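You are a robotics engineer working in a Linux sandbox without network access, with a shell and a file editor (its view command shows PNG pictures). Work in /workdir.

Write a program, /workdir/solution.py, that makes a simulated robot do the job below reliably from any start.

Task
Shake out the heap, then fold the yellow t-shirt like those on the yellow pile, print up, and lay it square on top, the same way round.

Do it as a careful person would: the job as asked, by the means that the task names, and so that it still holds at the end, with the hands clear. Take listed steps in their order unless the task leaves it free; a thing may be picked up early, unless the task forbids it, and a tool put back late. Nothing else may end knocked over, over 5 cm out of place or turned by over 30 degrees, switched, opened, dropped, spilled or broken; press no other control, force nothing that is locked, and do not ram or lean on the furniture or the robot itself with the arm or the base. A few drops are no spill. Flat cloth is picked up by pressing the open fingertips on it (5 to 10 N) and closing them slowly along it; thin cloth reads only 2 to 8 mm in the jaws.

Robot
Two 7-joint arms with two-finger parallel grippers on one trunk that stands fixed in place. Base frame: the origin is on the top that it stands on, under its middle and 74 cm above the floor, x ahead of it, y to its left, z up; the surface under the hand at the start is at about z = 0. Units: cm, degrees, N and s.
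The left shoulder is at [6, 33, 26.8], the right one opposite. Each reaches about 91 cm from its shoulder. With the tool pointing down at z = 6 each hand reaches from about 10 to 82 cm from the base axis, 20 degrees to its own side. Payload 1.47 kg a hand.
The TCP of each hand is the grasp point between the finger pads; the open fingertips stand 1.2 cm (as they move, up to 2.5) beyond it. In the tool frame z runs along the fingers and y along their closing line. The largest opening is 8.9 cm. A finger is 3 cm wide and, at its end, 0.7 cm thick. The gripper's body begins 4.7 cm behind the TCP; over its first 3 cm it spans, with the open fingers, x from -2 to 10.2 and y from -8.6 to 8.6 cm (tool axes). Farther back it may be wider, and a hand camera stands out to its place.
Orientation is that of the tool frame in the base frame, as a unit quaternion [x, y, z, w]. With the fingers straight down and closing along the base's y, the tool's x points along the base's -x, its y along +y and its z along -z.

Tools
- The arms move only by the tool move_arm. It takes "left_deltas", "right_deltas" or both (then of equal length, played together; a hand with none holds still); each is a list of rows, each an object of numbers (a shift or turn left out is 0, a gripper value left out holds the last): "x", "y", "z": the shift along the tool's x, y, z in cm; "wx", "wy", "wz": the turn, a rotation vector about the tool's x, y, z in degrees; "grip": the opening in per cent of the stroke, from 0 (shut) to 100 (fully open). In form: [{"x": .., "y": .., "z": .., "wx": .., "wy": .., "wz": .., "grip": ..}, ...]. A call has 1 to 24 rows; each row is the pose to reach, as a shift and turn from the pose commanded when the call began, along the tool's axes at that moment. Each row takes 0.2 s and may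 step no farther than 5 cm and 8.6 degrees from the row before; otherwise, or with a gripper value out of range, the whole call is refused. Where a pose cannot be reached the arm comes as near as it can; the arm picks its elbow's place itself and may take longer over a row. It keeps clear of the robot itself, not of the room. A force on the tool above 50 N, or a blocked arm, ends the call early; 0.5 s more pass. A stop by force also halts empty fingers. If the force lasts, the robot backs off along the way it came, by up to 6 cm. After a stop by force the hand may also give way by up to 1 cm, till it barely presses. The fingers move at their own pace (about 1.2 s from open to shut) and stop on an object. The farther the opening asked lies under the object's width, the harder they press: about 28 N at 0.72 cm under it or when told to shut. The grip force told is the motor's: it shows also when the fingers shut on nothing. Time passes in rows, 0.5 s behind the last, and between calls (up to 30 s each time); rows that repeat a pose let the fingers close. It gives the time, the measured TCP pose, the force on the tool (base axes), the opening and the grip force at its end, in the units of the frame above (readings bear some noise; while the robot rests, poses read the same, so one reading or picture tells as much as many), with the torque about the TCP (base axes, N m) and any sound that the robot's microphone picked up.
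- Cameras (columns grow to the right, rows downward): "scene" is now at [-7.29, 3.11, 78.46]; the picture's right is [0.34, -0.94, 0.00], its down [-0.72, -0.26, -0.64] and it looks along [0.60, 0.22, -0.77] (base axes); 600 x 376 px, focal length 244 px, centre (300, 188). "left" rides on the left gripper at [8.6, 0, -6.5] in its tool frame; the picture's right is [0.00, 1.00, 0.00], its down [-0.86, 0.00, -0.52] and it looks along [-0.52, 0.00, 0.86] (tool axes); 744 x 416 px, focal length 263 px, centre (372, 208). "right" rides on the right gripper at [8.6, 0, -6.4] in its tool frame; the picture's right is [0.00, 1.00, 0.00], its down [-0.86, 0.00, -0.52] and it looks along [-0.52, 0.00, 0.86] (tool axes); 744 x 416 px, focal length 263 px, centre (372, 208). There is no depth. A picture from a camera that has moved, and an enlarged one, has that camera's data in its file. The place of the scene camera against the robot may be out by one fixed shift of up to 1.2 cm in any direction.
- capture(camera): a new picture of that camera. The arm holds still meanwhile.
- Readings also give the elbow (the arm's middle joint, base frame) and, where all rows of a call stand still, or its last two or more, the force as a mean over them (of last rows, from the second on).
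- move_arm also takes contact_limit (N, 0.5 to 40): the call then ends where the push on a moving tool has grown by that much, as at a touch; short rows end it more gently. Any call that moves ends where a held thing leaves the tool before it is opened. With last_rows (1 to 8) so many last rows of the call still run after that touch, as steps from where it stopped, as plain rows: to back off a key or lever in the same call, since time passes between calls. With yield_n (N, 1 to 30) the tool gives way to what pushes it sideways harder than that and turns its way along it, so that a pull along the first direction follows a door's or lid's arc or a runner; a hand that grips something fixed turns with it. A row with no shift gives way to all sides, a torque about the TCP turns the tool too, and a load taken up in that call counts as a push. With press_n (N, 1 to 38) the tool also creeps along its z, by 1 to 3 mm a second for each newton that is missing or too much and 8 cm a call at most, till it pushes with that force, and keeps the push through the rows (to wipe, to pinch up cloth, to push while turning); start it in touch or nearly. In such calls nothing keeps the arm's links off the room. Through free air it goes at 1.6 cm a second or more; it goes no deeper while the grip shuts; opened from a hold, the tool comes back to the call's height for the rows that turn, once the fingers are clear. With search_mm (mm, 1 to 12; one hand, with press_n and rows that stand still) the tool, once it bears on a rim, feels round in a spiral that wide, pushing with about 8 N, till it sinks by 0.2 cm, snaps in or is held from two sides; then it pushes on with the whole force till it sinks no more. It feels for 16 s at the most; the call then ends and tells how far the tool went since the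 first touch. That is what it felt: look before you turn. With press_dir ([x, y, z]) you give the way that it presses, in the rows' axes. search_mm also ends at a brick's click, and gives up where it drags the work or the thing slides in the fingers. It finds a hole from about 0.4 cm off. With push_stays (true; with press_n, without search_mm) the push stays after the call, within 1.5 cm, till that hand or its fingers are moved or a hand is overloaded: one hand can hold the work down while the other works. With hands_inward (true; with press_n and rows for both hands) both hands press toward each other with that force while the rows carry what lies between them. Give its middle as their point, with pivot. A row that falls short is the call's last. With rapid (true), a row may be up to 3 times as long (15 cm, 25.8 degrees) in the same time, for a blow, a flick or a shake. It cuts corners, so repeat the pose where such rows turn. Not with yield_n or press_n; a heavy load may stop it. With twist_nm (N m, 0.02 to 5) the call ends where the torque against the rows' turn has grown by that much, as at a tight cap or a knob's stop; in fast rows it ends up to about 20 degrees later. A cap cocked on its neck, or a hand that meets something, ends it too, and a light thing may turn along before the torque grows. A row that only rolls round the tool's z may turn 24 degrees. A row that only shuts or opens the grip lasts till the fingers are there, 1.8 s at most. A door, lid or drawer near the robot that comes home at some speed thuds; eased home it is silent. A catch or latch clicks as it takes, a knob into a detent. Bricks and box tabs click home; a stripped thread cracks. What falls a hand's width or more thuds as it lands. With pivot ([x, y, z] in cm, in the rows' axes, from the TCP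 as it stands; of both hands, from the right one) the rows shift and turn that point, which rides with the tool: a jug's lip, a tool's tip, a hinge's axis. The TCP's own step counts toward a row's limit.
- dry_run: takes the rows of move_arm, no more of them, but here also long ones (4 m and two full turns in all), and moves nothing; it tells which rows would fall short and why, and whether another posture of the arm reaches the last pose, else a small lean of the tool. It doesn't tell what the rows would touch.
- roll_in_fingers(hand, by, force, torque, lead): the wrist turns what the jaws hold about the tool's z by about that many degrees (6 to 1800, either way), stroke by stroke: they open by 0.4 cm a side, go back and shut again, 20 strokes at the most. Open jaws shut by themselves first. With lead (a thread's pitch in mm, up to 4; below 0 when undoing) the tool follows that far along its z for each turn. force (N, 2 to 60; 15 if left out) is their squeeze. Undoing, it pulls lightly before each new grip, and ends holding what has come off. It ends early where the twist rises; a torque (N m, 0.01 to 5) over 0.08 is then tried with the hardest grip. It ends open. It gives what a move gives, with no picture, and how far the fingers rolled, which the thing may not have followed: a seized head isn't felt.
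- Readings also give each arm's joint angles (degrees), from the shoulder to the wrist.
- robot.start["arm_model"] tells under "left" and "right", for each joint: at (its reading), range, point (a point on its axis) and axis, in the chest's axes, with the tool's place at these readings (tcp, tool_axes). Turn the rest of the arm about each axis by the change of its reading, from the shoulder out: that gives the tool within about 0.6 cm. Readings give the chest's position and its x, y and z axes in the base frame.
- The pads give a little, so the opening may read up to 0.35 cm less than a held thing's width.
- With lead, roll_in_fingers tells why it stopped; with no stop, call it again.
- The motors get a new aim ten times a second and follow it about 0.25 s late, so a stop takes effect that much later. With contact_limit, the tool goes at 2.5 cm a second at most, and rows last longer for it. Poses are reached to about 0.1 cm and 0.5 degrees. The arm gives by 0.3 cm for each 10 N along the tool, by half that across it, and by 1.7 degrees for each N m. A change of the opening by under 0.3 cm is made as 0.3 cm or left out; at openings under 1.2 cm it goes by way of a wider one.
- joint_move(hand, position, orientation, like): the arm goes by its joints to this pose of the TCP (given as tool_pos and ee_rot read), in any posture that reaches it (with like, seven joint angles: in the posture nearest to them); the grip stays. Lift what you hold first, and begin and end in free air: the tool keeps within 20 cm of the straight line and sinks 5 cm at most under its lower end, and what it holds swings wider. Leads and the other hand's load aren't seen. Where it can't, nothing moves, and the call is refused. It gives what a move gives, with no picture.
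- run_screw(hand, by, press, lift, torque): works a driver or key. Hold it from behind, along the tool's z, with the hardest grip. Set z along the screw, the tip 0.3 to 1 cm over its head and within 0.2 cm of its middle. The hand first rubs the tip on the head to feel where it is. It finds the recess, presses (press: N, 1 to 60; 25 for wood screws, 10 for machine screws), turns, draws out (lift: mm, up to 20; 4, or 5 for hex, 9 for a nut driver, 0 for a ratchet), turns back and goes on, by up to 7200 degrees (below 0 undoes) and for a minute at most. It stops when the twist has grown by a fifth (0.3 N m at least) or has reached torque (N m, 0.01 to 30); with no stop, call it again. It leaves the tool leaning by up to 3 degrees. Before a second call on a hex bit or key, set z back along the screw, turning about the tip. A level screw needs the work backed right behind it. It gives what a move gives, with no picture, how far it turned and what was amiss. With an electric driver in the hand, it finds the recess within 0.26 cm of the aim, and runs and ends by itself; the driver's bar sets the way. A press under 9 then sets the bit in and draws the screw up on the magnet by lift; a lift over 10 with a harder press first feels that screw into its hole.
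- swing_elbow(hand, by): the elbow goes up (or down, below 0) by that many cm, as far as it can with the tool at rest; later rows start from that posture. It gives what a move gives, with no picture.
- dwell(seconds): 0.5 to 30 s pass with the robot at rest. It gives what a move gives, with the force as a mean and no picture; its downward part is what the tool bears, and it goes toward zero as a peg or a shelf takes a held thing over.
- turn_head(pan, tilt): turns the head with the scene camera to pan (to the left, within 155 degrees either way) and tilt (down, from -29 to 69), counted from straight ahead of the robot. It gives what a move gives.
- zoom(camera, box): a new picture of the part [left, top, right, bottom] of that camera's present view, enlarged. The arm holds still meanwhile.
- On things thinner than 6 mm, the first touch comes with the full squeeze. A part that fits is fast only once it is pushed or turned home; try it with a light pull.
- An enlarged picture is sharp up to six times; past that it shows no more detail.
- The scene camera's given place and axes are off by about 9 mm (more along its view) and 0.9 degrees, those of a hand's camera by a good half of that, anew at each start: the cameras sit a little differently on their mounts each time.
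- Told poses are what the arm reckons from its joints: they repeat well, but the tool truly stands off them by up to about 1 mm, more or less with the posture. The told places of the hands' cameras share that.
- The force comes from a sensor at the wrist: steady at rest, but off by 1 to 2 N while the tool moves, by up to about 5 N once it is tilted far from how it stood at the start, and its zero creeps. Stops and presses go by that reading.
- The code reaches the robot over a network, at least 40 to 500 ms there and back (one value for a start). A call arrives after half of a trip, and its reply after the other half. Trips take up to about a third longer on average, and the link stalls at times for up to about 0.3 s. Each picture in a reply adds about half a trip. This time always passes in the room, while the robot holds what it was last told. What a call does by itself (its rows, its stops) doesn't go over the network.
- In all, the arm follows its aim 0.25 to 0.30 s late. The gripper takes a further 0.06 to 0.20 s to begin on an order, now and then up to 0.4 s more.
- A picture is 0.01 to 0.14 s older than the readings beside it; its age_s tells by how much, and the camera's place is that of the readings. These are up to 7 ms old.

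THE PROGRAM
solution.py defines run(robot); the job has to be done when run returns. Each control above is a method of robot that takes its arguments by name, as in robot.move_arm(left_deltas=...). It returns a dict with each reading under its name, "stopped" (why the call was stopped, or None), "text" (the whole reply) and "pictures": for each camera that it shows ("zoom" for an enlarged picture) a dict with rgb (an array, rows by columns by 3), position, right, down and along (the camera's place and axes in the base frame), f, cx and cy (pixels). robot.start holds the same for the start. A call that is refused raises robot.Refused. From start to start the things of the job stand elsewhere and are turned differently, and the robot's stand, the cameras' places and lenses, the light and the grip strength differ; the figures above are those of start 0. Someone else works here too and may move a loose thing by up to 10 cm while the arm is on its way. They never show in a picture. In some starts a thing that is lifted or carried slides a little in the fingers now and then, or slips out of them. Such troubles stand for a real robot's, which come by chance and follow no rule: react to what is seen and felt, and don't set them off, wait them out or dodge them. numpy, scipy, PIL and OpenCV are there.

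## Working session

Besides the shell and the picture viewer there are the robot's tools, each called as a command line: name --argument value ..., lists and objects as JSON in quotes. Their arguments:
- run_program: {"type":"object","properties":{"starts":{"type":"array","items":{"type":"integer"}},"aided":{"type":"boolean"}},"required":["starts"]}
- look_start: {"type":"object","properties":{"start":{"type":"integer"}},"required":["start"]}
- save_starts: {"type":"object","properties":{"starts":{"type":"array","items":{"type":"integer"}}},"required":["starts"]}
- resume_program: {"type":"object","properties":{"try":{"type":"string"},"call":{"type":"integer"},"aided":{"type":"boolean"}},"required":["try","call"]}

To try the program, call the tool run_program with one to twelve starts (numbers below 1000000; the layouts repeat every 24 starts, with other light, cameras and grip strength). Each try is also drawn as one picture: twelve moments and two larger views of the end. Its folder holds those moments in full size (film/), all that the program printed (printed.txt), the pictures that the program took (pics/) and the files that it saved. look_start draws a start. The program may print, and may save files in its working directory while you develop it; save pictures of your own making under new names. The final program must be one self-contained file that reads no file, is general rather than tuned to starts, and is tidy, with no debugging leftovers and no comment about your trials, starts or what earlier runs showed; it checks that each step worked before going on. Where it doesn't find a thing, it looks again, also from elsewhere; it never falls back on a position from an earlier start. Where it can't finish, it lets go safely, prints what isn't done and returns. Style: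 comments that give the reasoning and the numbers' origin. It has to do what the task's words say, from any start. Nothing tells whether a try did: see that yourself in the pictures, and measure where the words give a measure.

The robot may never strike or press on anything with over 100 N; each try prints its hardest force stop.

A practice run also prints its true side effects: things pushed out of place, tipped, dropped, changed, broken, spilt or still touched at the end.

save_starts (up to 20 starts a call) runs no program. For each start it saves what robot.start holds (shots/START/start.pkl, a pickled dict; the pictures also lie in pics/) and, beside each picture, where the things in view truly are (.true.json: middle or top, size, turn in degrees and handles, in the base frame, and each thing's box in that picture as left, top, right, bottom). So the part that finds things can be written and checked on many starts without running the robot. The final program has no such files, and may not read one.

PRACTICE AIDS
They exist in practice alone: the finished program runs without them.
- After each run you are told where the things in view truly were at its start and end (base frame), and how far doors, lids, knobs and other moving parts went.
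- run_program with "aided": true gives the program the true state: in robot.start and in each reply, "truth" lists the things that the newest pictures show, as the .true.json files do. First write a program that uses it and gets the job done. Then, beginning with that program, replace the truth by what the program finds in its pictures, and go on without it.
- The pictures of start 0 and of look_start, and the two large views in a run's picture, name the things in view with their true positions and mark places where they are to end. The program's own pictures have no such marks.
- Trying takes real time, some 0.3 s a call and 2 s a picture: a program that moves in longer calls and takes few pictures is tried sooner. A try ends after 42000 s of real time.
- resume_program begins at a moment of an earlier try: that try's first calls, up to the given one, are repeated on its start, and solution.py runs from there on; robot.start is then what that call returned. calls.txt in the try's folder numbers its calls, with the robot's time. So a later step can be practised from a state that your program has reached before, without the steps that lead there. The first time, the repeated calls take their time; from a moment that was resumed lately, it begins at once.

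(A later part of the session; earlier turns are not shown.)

```bash
cd /workdir; cat src/a_geo.py src/b_see.py
```

```text
from collections import namedtuple
from itertools import permutations, product

import cv2
import numpy as np
from scipy import ndimage
from scipy.spatial.transform import Rotation

LEFT, RIGHT = "left", "right"
HANDS = (LEFT, RIGHT)
OTHER = {LEFT: RIGHT, RIGHT: LEFT}
SIDE = {LEFT: 1, RIGHT: -1}
SHOULDER = {LEFT: np.array([6.0, 33.0, 26.8]), RIGHT: np.array([6.0, -33.0, 26.8])}
UP = np.array([0.0, 0.0, 1.0])


class Trouble(Exception):
    """A step did not work; the text says what was seen or felt."""


# ------------------------------------------------------------------ geometry

def vec(*values):
    return np.array(values, float)


def norm(v):
    return np.linalg.norm(v, axis=-1)


def unit(v):
    v = np.asarray(v, float)
    return v / np.maximum(norm(v), 1e-9)[..., None]


def wrap(angle, half=180.0):
    return (angle + half) % (2 * half) - half


def heading(v):
    return np.degrees(np.arctan2(v[..., 1], v[..., 0]))


def along(angle):
    return np.stack([np.cos(np.radians(angle)), np.sin(np.radians(angle))], -1)


def lattice(first, second):
    return np.stack(np.meshgrid(first, second, indexing="ij"), -1).astype(float)


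def at_height(points, z):
    points = np.asarray(points, float)[..., :2]
    return np.concatenate([points, np.broadcast_to(z, points.shape[:-1])[..., None]], -1)


def subdivide(path, parts):
    """Cuts each leg of a path (its last axis but one) into equal parts."""
    t = np.arange(parts)[:, None] / parts
    legs = path[..., :-1, None, :] * (1 - t) + path[..., 1:, None, :] * t
    return np.concatenate([legs.reshape(path.shape[:-2] + (-1, path.shape[-1])), path[..., -1:, :]], -2)


class Frame:
    """A place on the table. Local points are (across, ahead), with an optional height."""

    def __init__(self, origin, angle):
        self.origin, self.angle = np.asarray(origin, float), angle
        self.axes = np.array([along(angle - 90), along(angle)])

    def world(self, points):
        points = np.array(points, float)
        points[..., :2] = self.origin + points[..., :2] @ self.axes
        return points

    def local(self, points):
        return (np.asarray(points)[..., :2] - self.origin) @ self.axes.T


def bearing(hand, point):
    """The heading from the shoulder. It runs on through the inner side and past the back,
    as the arm goes there between the mast and its own base, away from the walls."""
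    inward = -60 * SIDE[hand]
    return inward + wrap(heading(np.asarray(point)[..., :2] - SHOULDER[hand][:2]) - inward)


# A pose is [x, y, z, yaw, lean_x, lean_y]: yaw is the heading of the tool's x (the
# camera's side), lean is the way and the angle by which the fingers leave the vertical.
# Yaw is kept within 180 degrees of the hand's bearing from its shoulder, so that a
# straight blend of two poses never winds the last joint through its stop.

def pose(hand, xy, z, yaw=None, lean=(0.0, 0.0)):
    out = bearing(hand, xy)
    return np.r_[xy[:2], z, out if yaw is None else out + wrap(yaw - out), lean]


def raised(poses, dz):
    return poses + vec(0, 0, dz, 0, 0, 0)


def shifted(poses, shift):
    return poses + np.r_[shift, 0, 0, 0, 0]


def tool_axes(poses):
    poses = np.asarray(poses)
    tilt = np.stack([poses[..., 5], -poses[..., 4], 0 * poses[..., 4]], -1).reshape(-1, 3)
    c, s = along(poses[..., 3]).reshape(-1, 2).T
    upright = np.array([[c, s, 0 * c], [s, -c, 0 * c], [0 * c, 0 * c, 0 * c - 1]]).transpose(2, 0, 1)
    return (Rotation.from_rotvec(tilt, degrees=True).as_matrix() @ upright).reshape(poses.shape[:-1] + (3, 3))


def pose_of(hand, position, axes, last_joint):
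    lean = unit(axes[:2, 2]) * np.degrees(np.arccos(np.clip(-axes[2, 2], -1, 1)))
    x = Rotation.from_rotvec([-lean[1], lean[0], 0], degrees=True).apply(axes[:, 0])
    about = bearing(hand, position) - last_joint
    return np.r_[position, about + wrap(heading(x) - about), lean]


# From arm_model, with the arm straight up: the step to each joint from the one before. The joints
# turn about z and y by turns, and the left arm's readings count the z turns the other way.
JOINT_STEPS = np.array([(0, 0, 0), (0, 0, 0), (0, 0, 0), (5.25, 0, 29.3), (-7.75, 0, 0), (0, 0, 34.3), (-7.6, 0, 0)])
JOINT_RANGE = np.array([(-175, -116, -175, -3, -175, -95, -175), (175, 118, 175, 181, 175, 178, 175)])
JOINT_SENSE = {LEFT: vec(-1, 1, -1, 1, -1, 1, -1), RIGHT: np.ones(7)}
HAND_LENGTH, WRIST_STEP, WRIST_REACH = 24.6, 7.6, (13.5, 64.0)
# Arm and hand as balls: link, middle in that link's axes, radius. The arm's were laid over its
# pictures; the hand's follow its description, with the jaws half open and the camera at -x.
BALLS = np.array([
    (1, 0, 7, 0, 6), (1, 0, 6, 12, 4.5), (2, 3, 6, 22, 5), (3, 0, 0, 0, 5.5), (3, 0, -6.5, 0, 5.5),
    (3, -7.75, -8.5, 7, 5), (3, -7.75, 0, 8, 5.3), (3, -7.75, 0, 18, 5.2), (4, 0, -8, 27.5, 3.8),
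    (4, 0, -6.5, 34.3, 4.6), (5, 0, 0, 0, 4.8), (6, 0, 0, -4.5, 4.5), (6, 0, 0, 6, 5),
    (6, 0, 2, 14.6, 4), (6, 0, -2, 14.6, 4), (6, 0, 4.2, 19.1, 2.4), (6, 0, -4.2, 19.1, 2.4), (6, 0, 2, 25.4, 1.5),
    (6, 0, -2, 25.4, 1.5), (6, -8.6, 0, 17.6, 2.4), (6, -5.5, 0, 12.6, 2.2), (6, 5.5, 0, 11.6, 2.6)])
LINK, RADII = BALLS[:, 0].astype(int), BALLS[:, 4]


def links(hand, joints):
    """The places and axes of the seven links."""
    place, axes = SHOULDER[hand], np.eye(3)
    places, frames = [], []
    for k, step in enumerate(JOINT_STEPS):
        c, s = np.moveaxis(along(joints[..., k]), -1, 0)
        a, b = (2, 0) if k % 2 else (0, 1)
        turn = np.zeros(c.shape + (3, 3)) + np.eye(3)
        turn[..., a, a], turn[..., a, b], turn[..., b, a], turn[..., b, b] = c, -s, s, c
        place, axes = place + axes @ step, axes @ turn
        places.append(np.broadcast_to(place, c.shape + (3,)))
        frames.append(axes)
    return np.stack(places, -2), np.stack(frames, -3)


def tcp_of(hand, joints):
    places, frames = links(hand, joints)
    return places[..., 6, :] + HAND_LENGTH * frames[..., 6, :, 2]


def approach(hand, joints, poses, times, moving=np.ones(7)):
    """Steps the joints toward the poses by the least motion, which is how the robot does it."""
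    goal = tool_axes(poses) * (-1, -1, 1)
    for _ in range(times):
        places, frames = links(hand, joints)
        pivots = np.where(np.arange(7)[:, None] % 2, frames[..., 1], frames[..., 2])
        tcp = places[..., 6, :] + HAND_LENGTH * pivots[..., 6, :]
        rates = np.concatenate([np.cross(pivots, tcp[..., None, :] - places) / 100, pivots], -1) * moving[:, None]
        miss = np.concatenate([(poses[..., :3] - tcp) / 100, np.cross(frames[..., 6, :, :], goal, axis=-2).sum(-1) / 2], -1)
        step = rates @ np.linalg.solve(np.swapaxes(rates, -1, -2) @ rates + 1e-4 * np.eye(6), miss[..., None])
        step = np.degrees(step[..., 0])
        joints = joints + step / np.maximum(abs(step).max(-1, keepdims=True) / 35, 1)
    return joints


def elbow_up(hand, poses):
    """The joints that give these poses with the elbow as high as the first joint's stop allows."""
    out = bearing(hand, poses)
    guess = np.stack(np.broadcast_arrays(out, 0, 0, 110, 0, 70, out - poses[..., 3]), -1)
    joints = approach(hand, guess, poses, 6, vec(1, 1, 0, 1, 1, 1, 1))
    excess = joints[..., :1] - np.clip(joints[..., :1], -156, 156)
    if excess.any():
        joints = approach(hand, joints + excess * vec(-1, 0, 1, 0, 0, 0, 0), poses, 3, vec(0, 1, 1, 1, 1, 1, 1))
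    return joints


def joints_along(hand, paths, joints=None):
    """The joints at each pose of the paths, setting out from given ones or with the elbow up."""
    joints = elbow_up(hand, paths[..., 0, :]) if joints is None else np.broadcast_to(joints, paths.shape[:-2] + (7,))
    found = []
    for poses in np.moveaxis(paths, -2, 0):
        joints = approach(hand, joints, poses, 2)
        found.append(joints)
    return np.stack(found, -2)


def balls_of(hand, joints):
    places, frames = links(hand, joints)
    return places[..., LINK, :] + np.einsum("...bij,bj->...bi", frames[..., LINK, :, :], BALLS[:, 1:4])


def within_reach(hand, poses):
    """Leans the tool from or toward the shoulder as little as brings the wrist into reach."""
    leans = np.array(sorted(range(-20, 51, 5), key=abs), float)
    tries = np.repeat(poses[..., None, :], len(leans), -2)
    tries[..., 4:] += along(bearing(hand, poses))[..., None, :] * leans[:, None]
    lean = np.radians(norm(tries[..., 4:]))[..., None]
    fingers = np.concatenate([unit(tries[..., 4:]) * np.sin(lean), -np.cos(lean)], -1)
    flange = tries[..., :3] - HAND_LENGTH * fingers
    side = at_height(along(bearing(hand, flange) + 90), 0.0)
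    span = norm(flange - WRIST_STEP * unit(np.cross(fingers, side)) - SHOULDER[hand])
    # A wrist right over the shoulder would spin the first joint, so 10 cm are kept from there.
    margin = np.min([span - WRIST_REACH[0], WRIST_REACH[1] - span, norm(flange[..., :2] - SHOULDER[hand][:2]) - 10], 0)
    first = np.argmax(np.minimum(margin, 3), -1)
    return np.take_along_axis(tries, first[..., None, None], -2)[..., 0, :]


def gaps_between(left_joints, right_joints):
    """The least gap between the arms, for each pairing of a left path with a right one."""
    a = np.moveaxis(balls_of(LEFT, left_joints), 1, 0).astype(np.float32)
    b = np.moveaxis(balls_of(RIGHT, right_joints), 1, 0).astype(np.float32)
    a, b = a.reshape(len(a), -1, 3), b.reshape(len(b), -1, 3)
    squares = (a * a).sum(-1)[:, :, None] + (b * b).sum(-1)[:, None] - 2 * a @ b.transpose(0, 2, 1)
    nearest = np.sqrt(np.maximum(squares.min(0), 0)).reshape(len(left_joints), len(RADII), len(right_joints), -1)
    return (nearest - RADII[:, None, None] - RADII).min((1, 3))


def post_gap(points, centre, radius, top):
    return np.hypot(np.maximum(norm(points[..., :2] - centre[:2]) - radius, 0), np.maximum(points[..., 2] - top, 0))


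class Room:
    """The table top as a rectangle: u runs to the long wall, v along it to the open end."""

    # Triangulated in the pictures: the walls stand 1 cm behind the top, and the window sill
    # juts 5 cm over it, 15 to 19 cm up, along the last 31 cm before the open end.
    WALL_GAP, SILL_DEPTH, SILL_LENGTH, SILL_Z = 0.7, 5.0, 31.0, (15.0, 19.0)

    def __init__(self, angle, low, high):
        self.angle, self.low, self.high = angle, vec(*low), vec(*high)
        self.axes = np.array([along(angle), along(angle + 90)])

    def inside(self, points):
        """How far points are from the nearest edge of the top (negative: beyond it)."""
        uv = np.asarray(points)[..., :2] @ self.axes.T
        return np.minimum(uv - self.low, self.high - uv).min(-1)

    def free(self, points):
        """How far table points are from an edge and from the feet of the robot."""
        feet = [norm(points[..., :2] - SHOULDER[h][:2]) - 6.5 for h in HANDS]
        return np.min(feet + [norm(points[..., :2] - vec(2, 0)) - 6, self.inside(points)], 0)

    def gaps(self, points):
        """How far points are from the walls and the sill."""
        u, v = np.moveaxis(points[..., :2] @ self.axes.T, -1, 0)
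        z = points[..., 2]
        sill = norm(np.maximum(np.stack([self.high[0] - self.SILL_DEPTH - u, self.high[1] - self.SILL_LENGTH - v,
                                         np.maximum(self.SILL_Z[0] - z, z - self.SILL_Z[1])], -1), 0))
        return np.min([self.high[0] + self.WALL_GAP - u, v - self.low[1] + self.WALL_GAP, sill], 0)

    def clearance(self, hand, poses, joints, load=()):
        """The least room that hand and arm have, the ends of reach and of the joints included.
        A load is a set of balls (across the jaws, depth under the TCP, radius)."""
        balls, (places, frames) = balls_of(hand, joints), links(hand, joints)
        tcp = places[..., 6, :] + HAND_LENGTH * frames[..., 6, :, 2]
        radii = RADII
        for across, depth, radius in load:
            ball = tcp + across * frames[..., 6, :, 0] - depth * UP
            balls, radii = np.concatenate([balls, ball[..., None, :]], -2), np.r_[radii, radius]
        own = np.where(np.r_[LINK == 6, np.ones(len(load))], post_gap(balls, SHOULDER[hand], 6, 33), 99)
        robot = np.min([own, post_gap(balls, SHOULDER[OTHER[hand]], 8, 36),
                        post_gap(balls, vec(0, 0), 2.5, 90), post_gap(balls, vec(3, 0), 4.5, 10)], 0)
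        stops = np.minimum(joints - JOINT_RANGE[0], JOINT_RANGE[1] - joints).min(-1)
        # With the wrist straight two joints line up, and the arm may wind itself round them.
        guarded = np.min([(robot - radii).min(-1), WRIST_REACH[1] - norm(places[..., 5, :] - SHOULDER[hand]),
                          8 - 4 * norm(tcp - poses[..., :3]), stops / 3 - 1, joints[..., 5] / 3 - 1], 0)
        # The robot itself keeps within these bounds, so a near miss counts for less than at a wall.
        return np.min([(self.gaps(balls) - radii).min(-1), np.maximum(guarded, guarded / 4)], 0)

    def clearance_at(self, hand, poses):
        return self.clearance(hand, poses, elbow_up(hand, poses))


# -------------------------------------------------------------------- vision

def project(picture, points):
    d = np.asarray(points, float) - picture["position"]
    depth = np.maximum(d @ picture["along"], 1e-3)
    return np.stack([picture["cx"] + picture["f"] * (d @ picture["right"]) / depth,
                     picture["cy"] + picture["f"] * (d @ picture["down"]) / depth], -1)


def unproject(picture, pixels, z):
    pixels = np.asarray(pixels, float)
    ray = picture["along"] + ((pixels[..., :1] - picture["cx"]) * picture["right"]
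                              + (pixels[..., 1:] - picture["cy"]) * picture["down"]) / picture["f"]
    return picture["position"] + ray * (z - picture["position"][2]) / np.minimum(ray[..., 2:], -1e-3)


def log_colour(picture, blur=0.8):
    """Logarithms of red, green and blue: their differences depend little on light and shade."""
    return np.moveaxis(np.log(cv2.GaussianBlur(picture["rgb"].astype(np.float32), (0, 0), blur) + 4), -1, 0)


def sample(picture, layer, points, outside=np.nan):
    """Values of a per-pixel layer where the picture shows a grid of points."""
    pixels = (project(picture, points) - 0.5).astype(np.float32)
    return cv2.remap(layer.astype(np.float32), pixels[..., 0], pixels[..., 1], cv2.INTER_LINEAR,
                     borderValue=outside)


TABLE_SIZE = (80, 120)  # measured in plan views of the top


def find_room(pictures):
    """Fits the table's rectangle. Walls and floor are both warmer in colour than the grey top,
    so red over blue steps up across each of its edges, by 0.06 at the least."""
    ticks = np.arange(-110.0, 110.5)
    grid = np.stack(np.meshgrid(ticks, ticks, [0.0], indexing="ij"), -1)[:, :, 0]
    slopes = []
    for picture in pictures:
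        red, _, blue = log_colour(picture, 1.0)
        warmth = cv2.GaussianBlur(sample(picture, red - blue, grid), (5, 5), 1.0)
        slope = np.nan_to_num(np.stack(np.gradient(warmth), -1))
        # Capped, so that the length of an edge counts and not its contrast.
        slopes.append(slope / np.maximum(norm(slope), 0.02)[..., None])
    slope = np.sum(slopes, 0).astype(np.float32)
    middle = len(ticks) // 2

    def fit(angle):
        turn = cv2.getRotationMatrix2D((middle, middle), -angle, 1)
        turned = cv2.warpAffine(slope, turn, slope.shape[:2]) @ np.array([along(angle), along(angle + 90)]).T
        steps = turned * (abs(turned) > 0.9 * norm(turned)[..., None])
        score = 0
        for k in (0, 1):
            # Sum along each side, for every place of the rectangle's low corner.
            sums = np.cumsum(steps[..., k], 1 - k)
            (a, b), size = np.ogrid[middle - 45:middle, middle - 95:middle - 30], TABLE_SIZE
            sides = sums[a + size[0], b + size[1]] - sums[a + size[0], b] - sums[a, b + size[1]] + sums[a, b]
            score = score + sides
        i, j = np.unravel_index(np.argmax(score), score.shape)
        return score[i, j], angle, vec(i - 45, j - 95)

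    _, angle, _ = max((fit(a) for a in np.arange(-66, 24, 3.0)), key=lambda f: f[0])
    _, angle, low = max((fit(a) for a in angle + np.arange(-2, 2.1, 0.5)), key=lambda f: f[0])
    return Room(angle, low, low + TABLE_SIZE)
```

```bash
cd /workdir; cat src/b_see2.py
```

```text
def yellow_mask(picture):
    """Green squared over red times blue is e^0.55 on the shirts and about e^0.06 on the table."""
    red, green, blue = log_colour(picture)
    mask = (2 * green - red - blue > 0.3) & (red - green > -0.6) & (green > np.log(22))
    return cv2.morphologyEx(mask.astype(np.uint8), cv2.MORPH_OPEN, np.ones((3, 3), np.uint8))


def other_things(picture, room):
    """Table points covered by something strongly coloured that is not yellow."""
    red, green, blue = log_colour(picture, 1.5)
    grid = at_height(lattice(np.arange(-60, 90, 2), np.arange(-90, 70, 2)), 1.5)
    tint = sample(picture, np.where(green > np.log(18), red + blue - 2 * green, 0), grid, 0)
    return grid[ndimage.binary_opening((tint > 0.3) & (room.inside(grid) > 2), np.ones((2, 2)))][:, :2]


def resample(outline, step):
    closed = np.r_[outline, outline[:1]]
    run = np.r_[0, np.cumsum(norm(np.diff(closed, axis=0)))]
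    return np.stack([np.interp(np.arange(0, run[-1], step), run, c) for c in closed.T], -1)


NUDGES = np.array(list(product((0, -1, 1), repeat=3))) * (1, 1, 3)


def laid_out(places, points):
    """Local points in each of many frames, given as (x, y, angle)."""
    return places[:, None, :2] + points @ np.stack([along(places[:, 2] - 90), along(places[:, 2])], 1)


def best_place(misfit, places):
    """Improves guesses of (x, y, angle) in ever smaller steps; gives the best with its misfit."""
    for step in (1.5, 1.5, 1, 1, 0.5, 0.5, 0.25, 0.25, 0.12):
        tries = places[:, None] + step * NUDGES
        places = tries[np.arange(len(tries)), misfit(tries.reshape(-1, 3)).reshape(len(tries), -1).argmin(1)]
    misfits = misfit(places)
    return misfits.min(), places[misfits.argmin()]


class Shape:
    """An area in plan view."""

    CELL, STEP, MARGIN = 0.25, 0.3, 20.0

    def __init__(self, corners):
        self.outline = resample(corners, self.STEP)
        self.low = self.outline.min(0) - self.MARGIN
        self.mask = np.zeros(((np.ptp(self.outline, axis=0) + 2 * self.MARGIN) / self.CELL).astype(int), np.uint8)
        cv2.fillPoly(self.mask, [np.round((self.outline - self.low)[:, ::-1] / self.CELL * 16).astype(np.int32)], 1, shift=4)
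        self.points = self.low + np.argwhere(self.mask) * self.CELL
        self.area, self.centre = len(self.points) * self.CELL ** 2, self.points.mean(0)
        inner, outer = (cv2.distanceTransform(m, cv2.DIST_L2, 5) for m in (self.mask, 1 - self.mask))
        self.distance = (outer - inner) * self.CELL

    def outside(self, points):
        """How far points lie outside the rim (negative: inside)."""
        cells = np.moveaxis((np.asarray(points) - self.low) / self.CELL, -1, 0)
        return ndimage.map_coordinates(self.distance, cells.reshape(2, -1), order=1, mode="nearest").reshape(cells.shape[1:])

    def covers(self, points):
        return (self.outside(points) < 0).astype(float)

    def inward(self, points, radius=3.0):
        """The way into the cloth from rim points, and the share of a disc round them that is
        cloth: a half on a straight edge, a quarter at a square corner."""
        disc = lattice(*[np.linspace(-radius, radius, 16)] * 2).reshape(-1, 2)
        disc = disc[norm(disc) < radius]
        inside = self.covers(np.asarray(points)[..., None, :] + disc)
        return unit(inside @ disc), inside.mean(-1)

    def tips(self):
        """The rim's outward corners, the sharpest first."""
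        share = ndimage.gaussian_filter1d(self.inward(self.outline)[1], 1.0, mode="wrap")
        found = np.flatnonzero((share <= ndimage.minimum_filter1d(share, 21, mode="wrap")) & (share < 0.41))
        return self.outline[found[np.argsort(share[found])]]

    def farthest(self, measure):
        """The rim point with the greatest measure; a corner counts up to 3 cm more than an edge."""
        return self.outline[np.argmax(measure(self.outline) - 12 * self.inward(self.outline)[1])]

    def ends(self):
        first = self.farthest(lambda p: norm(p[:, None] - p[::5]).max(1))
        return first, self.farthest(lambda p: norm(p - first))

    def settle(self, frames, points):
        """From the best of some guesses, the frame that puts its local points on the rim."""
        places = np.array([(*frame.origin, frame.angle) for frame in frames])
        _, place = best_place(lambda tries: np.minimum(abs(self.outside(laid_out(tries, points))), 2).mean(-1), places)
        return Frame(place[:2], place[2])

    def rim_from(self, frame, start, way):
        """The last cloth on the way out from a point, all in a frame."""
        ray = start + np.arange(0, 30, 0.1)[:, None] * way
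        return ray[np.flatnonzero(np.r_[True, self.outside(frame.world(ray[1:])) < 0])[-1]]

    def box(self):
        """The tightest rectangle: middle, sides, heading of the first side, share that is cloth."""
        middle, sides, angle = cv2.minAreaRect(self.outline.astype(np.float32))
        return vec(*middle), vec(*sides), angle, self.area / max(np.prod(sides), 1)


class Patch(Shape):
    """A yellow area of a picture, taken to lie at a given height."""

    def __init__(self, picture, contour, z):
        super().__init__(unproject(picture, contour + 0.5, z)[:, :2])
        self.picture, self.z = picture, z
        height, width = picture["rgb"].shape[:2]
        self.cut = bool((contour < 2).any() or (contour > (width - 3, height - 3)).any())

    def printed(self):
        """The points that show the green print: red is below green there, well above on yellow."""
        red, green, _ = log_colour(self.picture)
        points = self.points[ndimage.binary_erosion(self.mask, iterations=4)[self.mask > 0]]
        hue = sample(self.picture, red - green, at_height(points, self.z)[:, None, :][::2], 9)[:, 0]
        return points[::2][hue < np.median(hue) - 0.28]


def patches(picture, room, z):
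    """The yellow areas on the table, the largest first."""
    found = []
    for contour in cv2.findContours(yellow_mask(picture), cv2.RETR_EXTERNAL, cv2.CHAIN_APPROX_NONE)[0]:
        points = unproject(picture, contour[:, 0] + 0.5, z)[:, :2]
        if len(points) > 30 and np.mean(room.inside(points) > -3) > 0.7 and np.ptp(points, axis=0).max() < 120:
            if cv2.contourArea(points.astype(np.float32)) > 25:
                found.append(Patch(picture, contour[:, 0], z))
    return sorted(found, key=lambda patch: -patch.area)


def realign(patch, picture, point, near=9.0):
    """How far the cloth round a point lies from where the patch has it, as a hand camera sees
    it from near, and the share of that view which then agrees."""
    slack, cell = 6.5, Patch.CELL
    ticks = np.arange(-near, near + 0.01, cell)
    layer = 2.0 * yellow_mask(picture) - 1
    layer[int(picture["cy"] + 0.15 * picture["f"]):] = 0  # the fingers stand below this row
    seen = sample(picture, layer, at_height(point + lattice(ticks, ticks), patch.z), 0)
    ticks = np.arange(-near - slack, near + slack + 0.01, cell)
    expected = (2 * patch.covers(point + lattice(ticks, ticks)) - 1).astype(np.float32)
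    match = cv2.matchTemplate(expected, seen, cv2.TM_CCORR) / max(abs(seen).sum(), 1)
    shifts = lattice(*[np.linspace(slack, -slack, len(match))] * 2)
    best = np.unravel_index(np.argmax(match - (norm(shifts) / near) ** 2 / 8), match.shape)
    return shifts[best], (1 + match[best]) / 2


class Packet(Frame):
    """A folded shirt: its middle, its heading toward the collar, its width and length."""

    def __init__(self, patch):
        middle, sides, angle, self.fill = patch.box()
        green = patch.printed()
        if patch.cut or len(green) < 60:
            raise Trouble("no whole folded shirt with a print is in view")
        # The print lies nearer to the fold than to the collar.
        quarter = int(np.round((heading(middle - green.mean(0)) - angle) / 90))
        super().__init__(middle, wrap(angle + 90 * quarter))
        self.length, self.width = sides[quarter % 2], sides[1 - quarter % 2]
        self.patch = patch


# The open shirt, measured in plan views, in cm from the middle of its hem.
HEM_CORNER, ARMPIT, CUFF, SLEEVE_TIP = vec(15.3, 0), vec(15.6, 26.4), vec(19.2, 25.3), vec(24.2, 33)
SHOULDER_END, COLLAR, LENGTH, PRINT_MIDDLE = vec(14, 39.7), vec(6.6, 42.7), 43.7, vec(0, 29)
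HALF_PATTERN = np.array([HEM_CORNER, ARMPIT, CUFF, SLEEVE_TIP, SHOULDER_END, COLLAR, (5.2, LENGTH), (2.5, 42.2)])
PATTERN = Shape(np.r_[HALF_PATTERN, HALF_PATTERN[::-1] * (-1, 1)])


class Shirt(Frame):
    """The pattern laid on a patch, open or doubled over along one straight edge of the patch,
    as a shirt lies after it was put down from two hands. The frame is that of the collar's side.
    misfit is the mean distance between the two rims."""

    def __init__(self, patch):
        self.patch, self.green = patch, patch.printed()
        hull = cv2.approxPolyDP(cv2.convexHull(patch.outline.astype(np.float32)), 1.2, True)[:, 0].astype(float)
        edges = sorted(zip(hull, np.roll(hull, 1, 0)), key=lambda edge: -norm(edge[0] - edge[1]))[:2]
        self.misfit, (x, y, angle), self.crease = min((self.fit(*edge) for edge in edges), key=lambda fit: fit[0])
        super().__init__(vec(x, y) - PATTERN.centre[1] * along(angle), angle)
        if self.crease.local(self.world((0, LENGTH)))[1] < 0:
            super().__init__(self.crease.world(self.crease.local(self.origin) * (1, -1)), wrap(2 * self.crease.angle - 180 - angle))

    def fit(self, a, b):
        patch = self.patch
        crease = Frame(a, heading(b - a) + 90)
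        crease = Frame(a, crease.angle + 180 * (crease.local(patch.centre)[1] < 0))
        rim = patch.outline[::6]
        rim = rim[crease.local(rim)[:, 1] > 1.5]
        rims = np.array([rim, crease.world(crease.local(rim) * (1, -1))])
        pattern = np.r_[PATTERN.outline[::7], [PRINT_MIDDLE]] - PATTERN.centre

        def misfit(places):
            axes = np.stack([along(places[:, 2] - 90), along(places[:, 2])], 1)
            laid = crease.local(laid_out(places, pattern))
            laid[..., 1] = abs(laid[..., 1])
            laid = crease.world(laid)
            over = np.clip(patch.outside(laid), 0, 5).mean(-1)
            if len(self.green) > 20:
                over += 0.2 * np.clip(norm(laid[:, -1] - np.median(self.green, 0)) - 3.5, 0, 6)
            local = (rims[:, None] - places[:, None, :2]) @ axes.transpose(0, 2, 1) + PATTERN.centre
            return over + np.minimum(abs(PATTERN.outside(local).min(0)), 5).mean(-1)

        # The shirt's middle lies near the patch, or up to half its depth nearer to the crease.
        x, y = crease.local(patch.centre)
        middles = crease.world(lattice(x + np.arange(-9, 9.1, 3), np.arange(-1, y + 4, 3)).reshape(-1, 2))
        places = np.array([(*middle, angle) for middle in middles for angle in range(0, 360, 10)])
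        return *best_place(misfit, places[np.argsort(misfit(places))[:12]]), crease

    def placed(self, points):
        """Where points of the pattern lie, those beyond the crease doubled back."""
        laid = self.crease.local(self.world(points))
        laid[..., 1] = abs(laid[..., 1])
        return self.crease.world(laid)

    def free_corner(self, point):
        """Where a corner of the pattern can be pinched with no other part on or under it, or None."""
        place = self.crease.local(self.world(point))
        beneath = self.local(self.crease.world(place * (1, -1)))
        rim = self.patch.outline[norm(self.patch.outline - self.placed(point)) < 5]
        if len(rim) and (abs(place[1]) < 5 or PATTERN.outside(beneath) > 1.5):
            shares = self.patch.inward(rim)[1]
            if shares.min() < 0.42:
                return rim[np.argmin(shares + norm(rim - self.placed(point)) / 60)]
        return None


# The hem and 20 cm of each side, which is short of the sleeves.
LOWER_BODY = subdivide(HEM_CORNER[0] * np.array([(-1, 0), (-1, 0), (1, 0), (1, 0)]) + np.outer((20, 0, 0, 20), (0, 1)), 15)


def find_body(patch):
    """The shirt's frame, if its hem lies straight between two square corners; otherwise None."""
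    frames = [Frame((a + b) / 2, heading(b - a) + 90) for a, b in permutations(patch.tips(), 2)
              if abs(norm(a - b) - 2 * HEM_CORNER[0]) < 5]
    frames = [frame for frame in frames if frame.local(patch.centre)[1] > 12]
    if not frames:
        return None
    body = patch.settle(frames, LOWER_BODY)
    return body if abs(patch.outside(body.world(LOWER_BODY))).max() < 2.5 else None


def strays(patch, body):
    """How far the rim strays from the open pattern: on the body, and on the sleeves."""
    own, seen = PATTERN.outline, body.local(patch.outline)
    points = np.r_[own, seen]
    gaps = abs(np.r_[patch.outside(body.world(own)), PATTERN.outside(seen)])
    sleeve = (abs(points[:, 0]) > 11) & (points[:, 1] > 20)
    return gaps[~sleeve].max(), gaps[sleeve].max()
```

```bash
cd /workdir; cat src/c_arm.py
```

```text
# -------------------------------------------------------------------- motion

ENOUGH = 3.0    # more clearance than this earns nothing: the room is known to about 2 cm
TOO_TIGHT = -0.6  # the balls stand out of the real arm by about this much
TIP = 2.6       # height of the TCP when nearly shut fingertips touch the table
HOVER = 12.0    # from here a hand camera sees 9 cm all round the coming grip
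AJAR = 45       # per cent: 4 cm between the fingertips
STROKE = 0.089  # cm of opening for each per cent

Ways = namedtuple("Ways", "paths joints rooms costs")
Plan = namedtuple("Plan", "worth room paths")


def merit(clearance):
    return np.minimum(clearance, ENOUGH) + 4 * np.minimum(clearance - 1, 0)


def need(clearance):
    if clearance < TOO_TIGHT:
        raise Trouble("there is no room for the arms there")


def standing(joints):
    return Ways(np.zeros((1, 1, 6)), joints[None, None], vec(99), vec(0))


def best_together(choices):
    """Picks one way for each hand, out of hand -> Ways, so that the arms also keep apart."""
    left, right = (Ways(*(field[np.argsort(ways.costs - merit(ways.rooms))[:20]] for field in ways))
                   for ways in (choices[LEFT], choices[RIGHT]))
    rooms, gaps = np.minimum.outer(left.rooms, right.rooms), gaps_between(left.joints, right.joints)
    worths = merit(np.minimum(rooms, gaps)) - np.add.outer(left.costs, right.costs) + 0.1 * np.minimum(gaps - 10, 0)
    i, j = np.unravel_index(np.argmax(worths), worths.shape)
    # The robot guards its arms against each other, so a near miss there does no harm.
    return Plan(worths[i, j], min(rooms[i, j], max(gaps[i, j], gaps[i, j] / 4)), {LEFT: left.paths[i], RIGHT: right.paths[j]})


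def ways_to_work(room, hand, points, closing, slack, roll=0.0, holding=None):
    """The ways to pinch at the first point and carry on through the others, with the jaws
    closing along the given headings or up to slack degrees off them. The tool may tip
    about the closing line, which keeps both fingertips on the table; roll is a further lean.
    holding is the pose and the joints of a hand that has its grip already."""
    points = np.asarray(points, float)
    yaws = np.broadcast_to(closing, len(points)) + 90.0
    yaws = yaws - 180 * np.round(np.mean(yaws - bearing(hand, points)) / 180)
    kinds = np.array(list(product((-180, 0, 180), np.arange(-slack, slack + 1, 15), (0, -10, 10, -20, 20))), float)
    yaws = yaws + kinds[:, :1] + kinds[:, 1:2]
    winding = abs(yaws - bearing(hand, points)).max(1)
    kinds, yaws = (a[winding <= max(180, winding.min())] for a in (kinds, yaws))
    paths = np.concatenate([np.broadcast_to(points, yaws.shape + (3,)), yaws[..., None],
                            kinds[:, 2, None, None] * along(yaws) + roll], -1)
    paths[:, 1:] = within_reach(hand, paths[:, 1:])
    costs = abs(kinds[:, 1]) / 50 + (kinds[:, 2] / 14) ** 2
    start, joints = raised(paths[:, :1], HOVER - TIP), None
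    if holding:
        start[:], joints = holding
        paths[:, :1] = start
        costs = costs + abs(paths[:, 1, 3] - start[:, 0, 3]) / 60
    fine = np.concatenate([start, subdivide(paths, 3), raised(paths[:, -1:], HOVER - TIP)], 1)
    joints = joints_along(hand, fine, joints)
    return Ways(paths, joints, room.clearance(hand, fine, joints).min(-1), costs)


def plan_pair(room, works):
    """Shares two works (arguments of ways_to_work) out to the hands."""
    return max((best_together({hand: ways_to_work(room, hand, *work) for hand, work in zip(order, works)})
                for order in (HANDS, HANDS[::-1])), key=lambda plan: plan.worth)


def paths_between(hand, start, goal):
    """Paths through free air: straight or round the shoulder, level or over a rise."""
    t = np.linspace(0, 1, 17)[:, None]
    swell = np.minimum(1, 4 * np.minimum(t, 1 - t))[:, 0]
    straight = start + t * (goal - start)
    ends, centre = np.array([start, goal]), SHOULDER[hand][:2]
    angles = np.interp(t[:, 0], (0, 1), bearing(hand, ends))
    radii = np.interp(t[:, 0], (0, 1), norm(ends[:, :2] - centre))
    paths = []
    rounds = [(None, 0), (0, 0), (15, -15), (17, -12), (19, -8), (20, 0), (22, 0), (24, 0), (28, 0), (36, 0)]
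    for (radius, lean), level in product(rounds, (None, min(start[2], goal[2]), 22, 32, 42, 50)):
        path = straight.copy()
        if radius is not None:
            path[:, :2] = centre + along(angles) * (radii + swell * (radius - radii) * (radius > 0))[:, None]
            path[:, 4:] += along(angles) * (lean * swell)[:, None]
        if level is not None:
            path[:, 2] += swell * (max(level, min(start[2], goal[2])) - path[:, 2])
        paths.append(path)
    paths = np.array(paths)
    paths[:, 1:-1] = within_reach(hand, paths[:, 1:-1])
    return paths


class Arms:
    """Moves the arms and keeps the newest readings."""

    def __init__(self, robot, room):
        self.robot, self.room, self.last = robot, room, robot.start

    def call(self, control, **arguments):
        try:
            reply = getattr(self.robot, control)(**arguments)
        except self.robot.Refused as refusal:
            raise Trouble(f"{control} was refused: {refusal}") from None
        if "left_tool_pos" in reply:
            self.last = reply
        return reply

    def reading(self, hand, name):
        return np.array(self.last[f"{hand}_{name}"], float)

    def axes(self, hand):
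        return Rotation.from_quat(self.reading(hand, "ee_rot")).as_matrix()

    def pose(self, hand):
        return pose_of(hand, self.reading(hand, "tool_pos"), self.axes(hand), self.joints(hand)[6])

    def joints(self, hand):
        return self.reading(hand, "joint angles") * JOINT_SENSE[hand]

    def holds(self, hand):
        """Empty jaws read 0; two layers of this cloth read 0.2 cm and more."""
        return 0.1 < self.reading(hand, "gripper_width") < 2.2

    def play(self, tracks, grips=None, **options):
        """Runs hand -> poses, one a row. grips: hand -> an opening, or one for each row."""
        count = len(next(iter(tracks.values())))
        for first in range(0, count, 24):
            arguments, fast = dict(options), False
            for hand, track in tracks.items():
                part, axes = track[first:first + 24], self.axes(hand)
                turns = Rotation.from_matrix(axes.T @ tool_axes(part))
                rows = np.c_[(part[:, :3] - self.reading(hand, "tool_pos")) @ axes, turns.as_rotvec(degrees=True)]
                steps = np.diff(rows, axis=0, prepend=0)
                fast = fast or norm(steps[:, :3]).max() > 4.7 or norm(steps[:, 3:]).max() > 8.2
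                rows = [dict(zip(("x", "y", "z", "wx", "wy", "wz"), row.tolist())) for row in rows]
                if grips and hand in grips:
                    for row, grip in zip(rows, np.broadcast_to(np.array(grips[hand], float), count)[first:]):
                        if not np.isnan(grip):
                            row["grip"] = float(grip)
                arguments[hand + "_deltas"] = rows
            if fast:
                arguments["rapid"] = True
            stopped = self.call("move_arm", **arguments)["stopped"]
            if stopped:
                raise Trouble(f"a move was stopped: {stopped}")

    def paced(self, paths, step, turn=None):
        """Rows along hand -> path, evenly spaced by at most step cm and turn degrees."""
        turn = turn or (7.5 if step < 4.7 else 22.0)
        fine, effort = {}, 1e-6
        for hand, path in paths.items():
            fine[hand] = subdivide(np.vstack([self.pose(hand), path]), 6)
            turns = Rotation.from_matrix(tool_axes(fine[hand]))
            effort = np.max(np.broadcast_arrays(effort, norm(np.diff(fine[hand][:, :3], axis=0)) / step,
                                                np.degrees((turns[:-1].inv() * turns[1:]).magnitude()) / turn), 0)
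        spent = np.r_[0, np.cumsum(effort)]
        marks = np.linspace(0, spent[-1], int(np.ceil(spent[-1])) + 1)[1:]
        return {hand: np.stack([np.interp(marks, spent, c) for c in path.T], -1) for hand, path in fine.items()}

    def foresee(self, hand, paths, load=()):
        """What paths that begin at the present pose would bring. An arm that stands too tight
        already may still move, so long as that gets no worse."""
        joints = joints_along(hand, paths, self.joints(hand))
        rooms = self.room.clearance(hand, paths, joints, load)
        lengths = norm(np.diff(paths[..., :3], axis=1)).sum(1)
        return Ways(paths, joints, rooms[:, 1:].min(-1) - np.minimum(rooms[:, 0], 0), lengths / 40)

    def follow(self, paths, step=4.5, turn=None, grips=None, exact=2.0):
        tracks = self.paced(paths, step, turn)
        for hand, track in tracks.items():
            path = subdivide(np.vstack([self.pose(hand), track]), 2)[None]
            if self.foresee(hand, path).rooms[0] < TOO_TIGHT:
                self.call("swing_elbow", hand=hand, by=30)
                need(self.foresee(hand, path).rooms[0] + 0.5)
        self.play(tracks, grips)
        for hand, track in tracks.items():
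            if norm(self.pose(hand)[:3] - track[-1, :3]) > exact:
                raise Trouble(f"the {hand} arm fell short")

    def sidestep(self, paths):
        """The paths, shifted all alike by up to 4 cm if that makes room."""
        shifts = np.array([np.r_[x, y, np.zeros(4)] for x, y in product((0, -2, 2, -4, 4), repeat=2)])
        rooms = [self.foresee(hand, subdivide(np.insert(path + shifts[:, None], 0, self.pose(hand), 1), 3)).rooms
                 for hand, path in paths.items()]
        best = shifts[np.argmax(merit(np.min(rooms, 0) + 1) - norm(shifts) / 3)]
        return {hand: path + best for hand, path in paths.items()}

    def joint_ways(self, hand, goal, load):
        """Ways to a goal in one, two or three legs, over each of which the joints turn evenly."""
        paths, start = paths_between(hand, self.pose(hand), goal), self.joints(hand)
        stops = np.concatenate([paths[:1, [16, 16, 16]], paths[:, [8, 16, 16]], paths[:, [5, 11, 16]]])
        joints = subdivide(np.insert(elbow_up(hand, stops), 0, start, 1), 6)
        tcp = tcp_of(hand, joints)
        rooms = self.room.clearance(hand, tcp, joints, load)
        # joint_move lets the tool stray by 20 cm from the straight line and sink by 5 cm.
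        strays = norm(tcp - subdivide(tcp[:, ::6], 6)).max(1)
        sinks = tcp[:, [0, -1], 2].min(1) - tcp[..., 2].min(1)
        rooms = np.min([rooms[:, 1:].min(-1) - np.minimum(rooms[:, 0], 0), 17 - strays, 2 * (3.5 - sinks),
                        8 - 4 * norm(tcp[:, 6::6] - stops[..., :3]).max(1)], 0)
        return Ways(stops, joints, rooms, 0.5 * (norm(np.diff(stops, axis=1)) > 0).sum(1) + abs(np.diff(joints, axis=1)).max(2).sum(1) / 200)

    def travel(self, goals, load=()):
        """Takes one hand or both through free air to their goals, ending with the elbows up, as
        all plans count on that. Rows serve where the elbow does not wander sideways on the way;
        otherwise the arms go by their joints, one after the other."""
        for hand in goals:
            if links(hand, elbow_up(hand, self.pose(hand)))[0][3, 2] - self.reading(hand, "elbow")[2] > 12:
                self.call("swing_elbow", hand=hand, by=40)
        postures = {hand: elbow_up(hand, goal) for hand, goal in goals.items()}
        choices = {hand: standing(self.joints(hand)) for hand in HANDS}
        for hand, goal in goals.items():
            ways = self.foresee(hand, paths_between(hand, self.pose(hand), goal), load)
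            wander = norm(links(hand, ways.joints[:, -1])[0][:, 3] - links(hand, postures[hand])[0][3])
            wound = abs(ways.joints[:, -1] - postures[hand]).max(-1)
            choices[hand] = ways._replace(rooms=np.where((wander < 10) & (wound < 50), ways.rooms, -9))
        rows, legs = best_together(choices), []
        if rows.room < ENOUGH:
            ways = {hand: self.joint_ways(hand, goal, load) for hand, goal in goals.items()}
            for order in permutations(goals):
                now, plans = {hand: standing(self.joints(hand)) for hand in HANDS}, {}
                for hand in order:
                    plans[hand] = best_together({**now, hand: ways[hand]})
                    now[hand] = standing(postures[hand])
                legs.append((min(plan.room for plan in plans.values()), {h: plan.paths[h] for h, plan in plans.items()}))
        clear, stops = max(legs, key=lambda leg: leg[0], default=(-99, None))
        need(max(clear, rows.room))
        if rows.room >= min(clear - 0.5, ENOUGH) and rows.room >= TOO_TIGHT:
            step, turn = (4.0, 12.0) if len(load) else (float(np.clip(3 * rows.room, 4.5, 10)), 20.0)
            self.follow({hand: rows.paths[hand][1:] for hand in goals}, step, turn)
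            return
        for hand, poses in stops.items():
            for stop in poses[np.r_[True, norm(np.diff(poses, axis=0)) > 0]]:
                self.joint_move(hand, stop)

    def joint_move(self, hand, goal):
        stopped = self.call("joint_move", hand=hand, position=goal[:3].tolist(),
                            orientation=Rotation.from_matrix(tool_axes(goal)).as_quat().tolist(),
                            like=(elbow_up(hand, goal) * JOINT_SENSE[hand]).tolist())["stopped"]
        if stopped or norm(self.pose(hand)[:3] - goal[:3]) > 2:
            raise Trouble(f"the {hand} arm fell short: {stopped}")

    def rest_pose(self, hand):
        """Ahead of its shoulder and high, the arm hides nothing of the table's middle."""
        spots = np.array([pose(hand, SHOULDER[hand][:2] + 23 * along(-SIDE[hand] * a), 32) for a in (0, 10, 20, 30)])
        return spots[np.argmax(np.minimum(self.room.clearance_at(hand, spots), ENOUGH + 1))]

    def park(self, hands=HANDS):
        goals = {hand: self.rest_pose(hand) for hand in hands}
        goals = {hand: goal for hand, goal in goals.items() if norm(goal[:3] - self.pose(hand)[:3]) > 1}
        if goals:
            self.travel(goals)

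    def pinch(self, grips, opening, floor=0.0, draws=None):
        """Sets the open fingertips on the cloth at hand -> pose, presses with 7 N and shuts them.
        With draws (hand -> shift) the hand slides meanwhile, so that one finger stays put."""
        self.follow({h: [np.r_[p[:2], floor + TIP + z, p[3:]] for z in (3.5, 0.7)] for h, p in grips.items()},
                    2.5, grips=dict.fromkeys(grips, opening))
        for _ in range(3):
            self.call("move_arm", press_n=7, **{hand + "_deltas": [{}] * 3 for hand in grips})
            if all(self.reading(hand, "force")[2] > 3 for hand in grips):
                break
        rows = {}
        for hand in grips:
            rows[hand + "_deltas"] = [{"grip": 0.0}]
            if draws:
                x, y, z = (np.r_[draws[hand], 0] @ self.axes(hand)).tolist()
                opening = self.reading(hand, "gripper_width") / STROKE
                rows[hand + "_deltas"] = [{"x": x * t, "y": y * t, "z": z * t, "grip": float(opening * (1 - u))}
                                          for t, u in ((0.15, 0.25), (0.4, 0.5), (0.65, 0.75), (0.9, 1), (1, 1), (1, 1))]
        self.call("move_arm", press_n=7, **rows)

    def check_hold(self, hands):
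        for hand in hands:
            if not self.holds(hand):
                raise Trouble(f"the {hand} hand holds no cloth")

    def let_go(self, hands, opening=AJAR):
        """Opens where the hands are, then draws them straight up out of the cloth."""
        rise = vec(0.1, 0.2, 0.3, 0.5, 2.0, 5.0, 9.0)
        self.play({h: self.pose(h) + np.outer(rise, vec(0, 0, 1, 0, 0, 0)) for h in hands}, dict.fromkeys(hands, opening))
```

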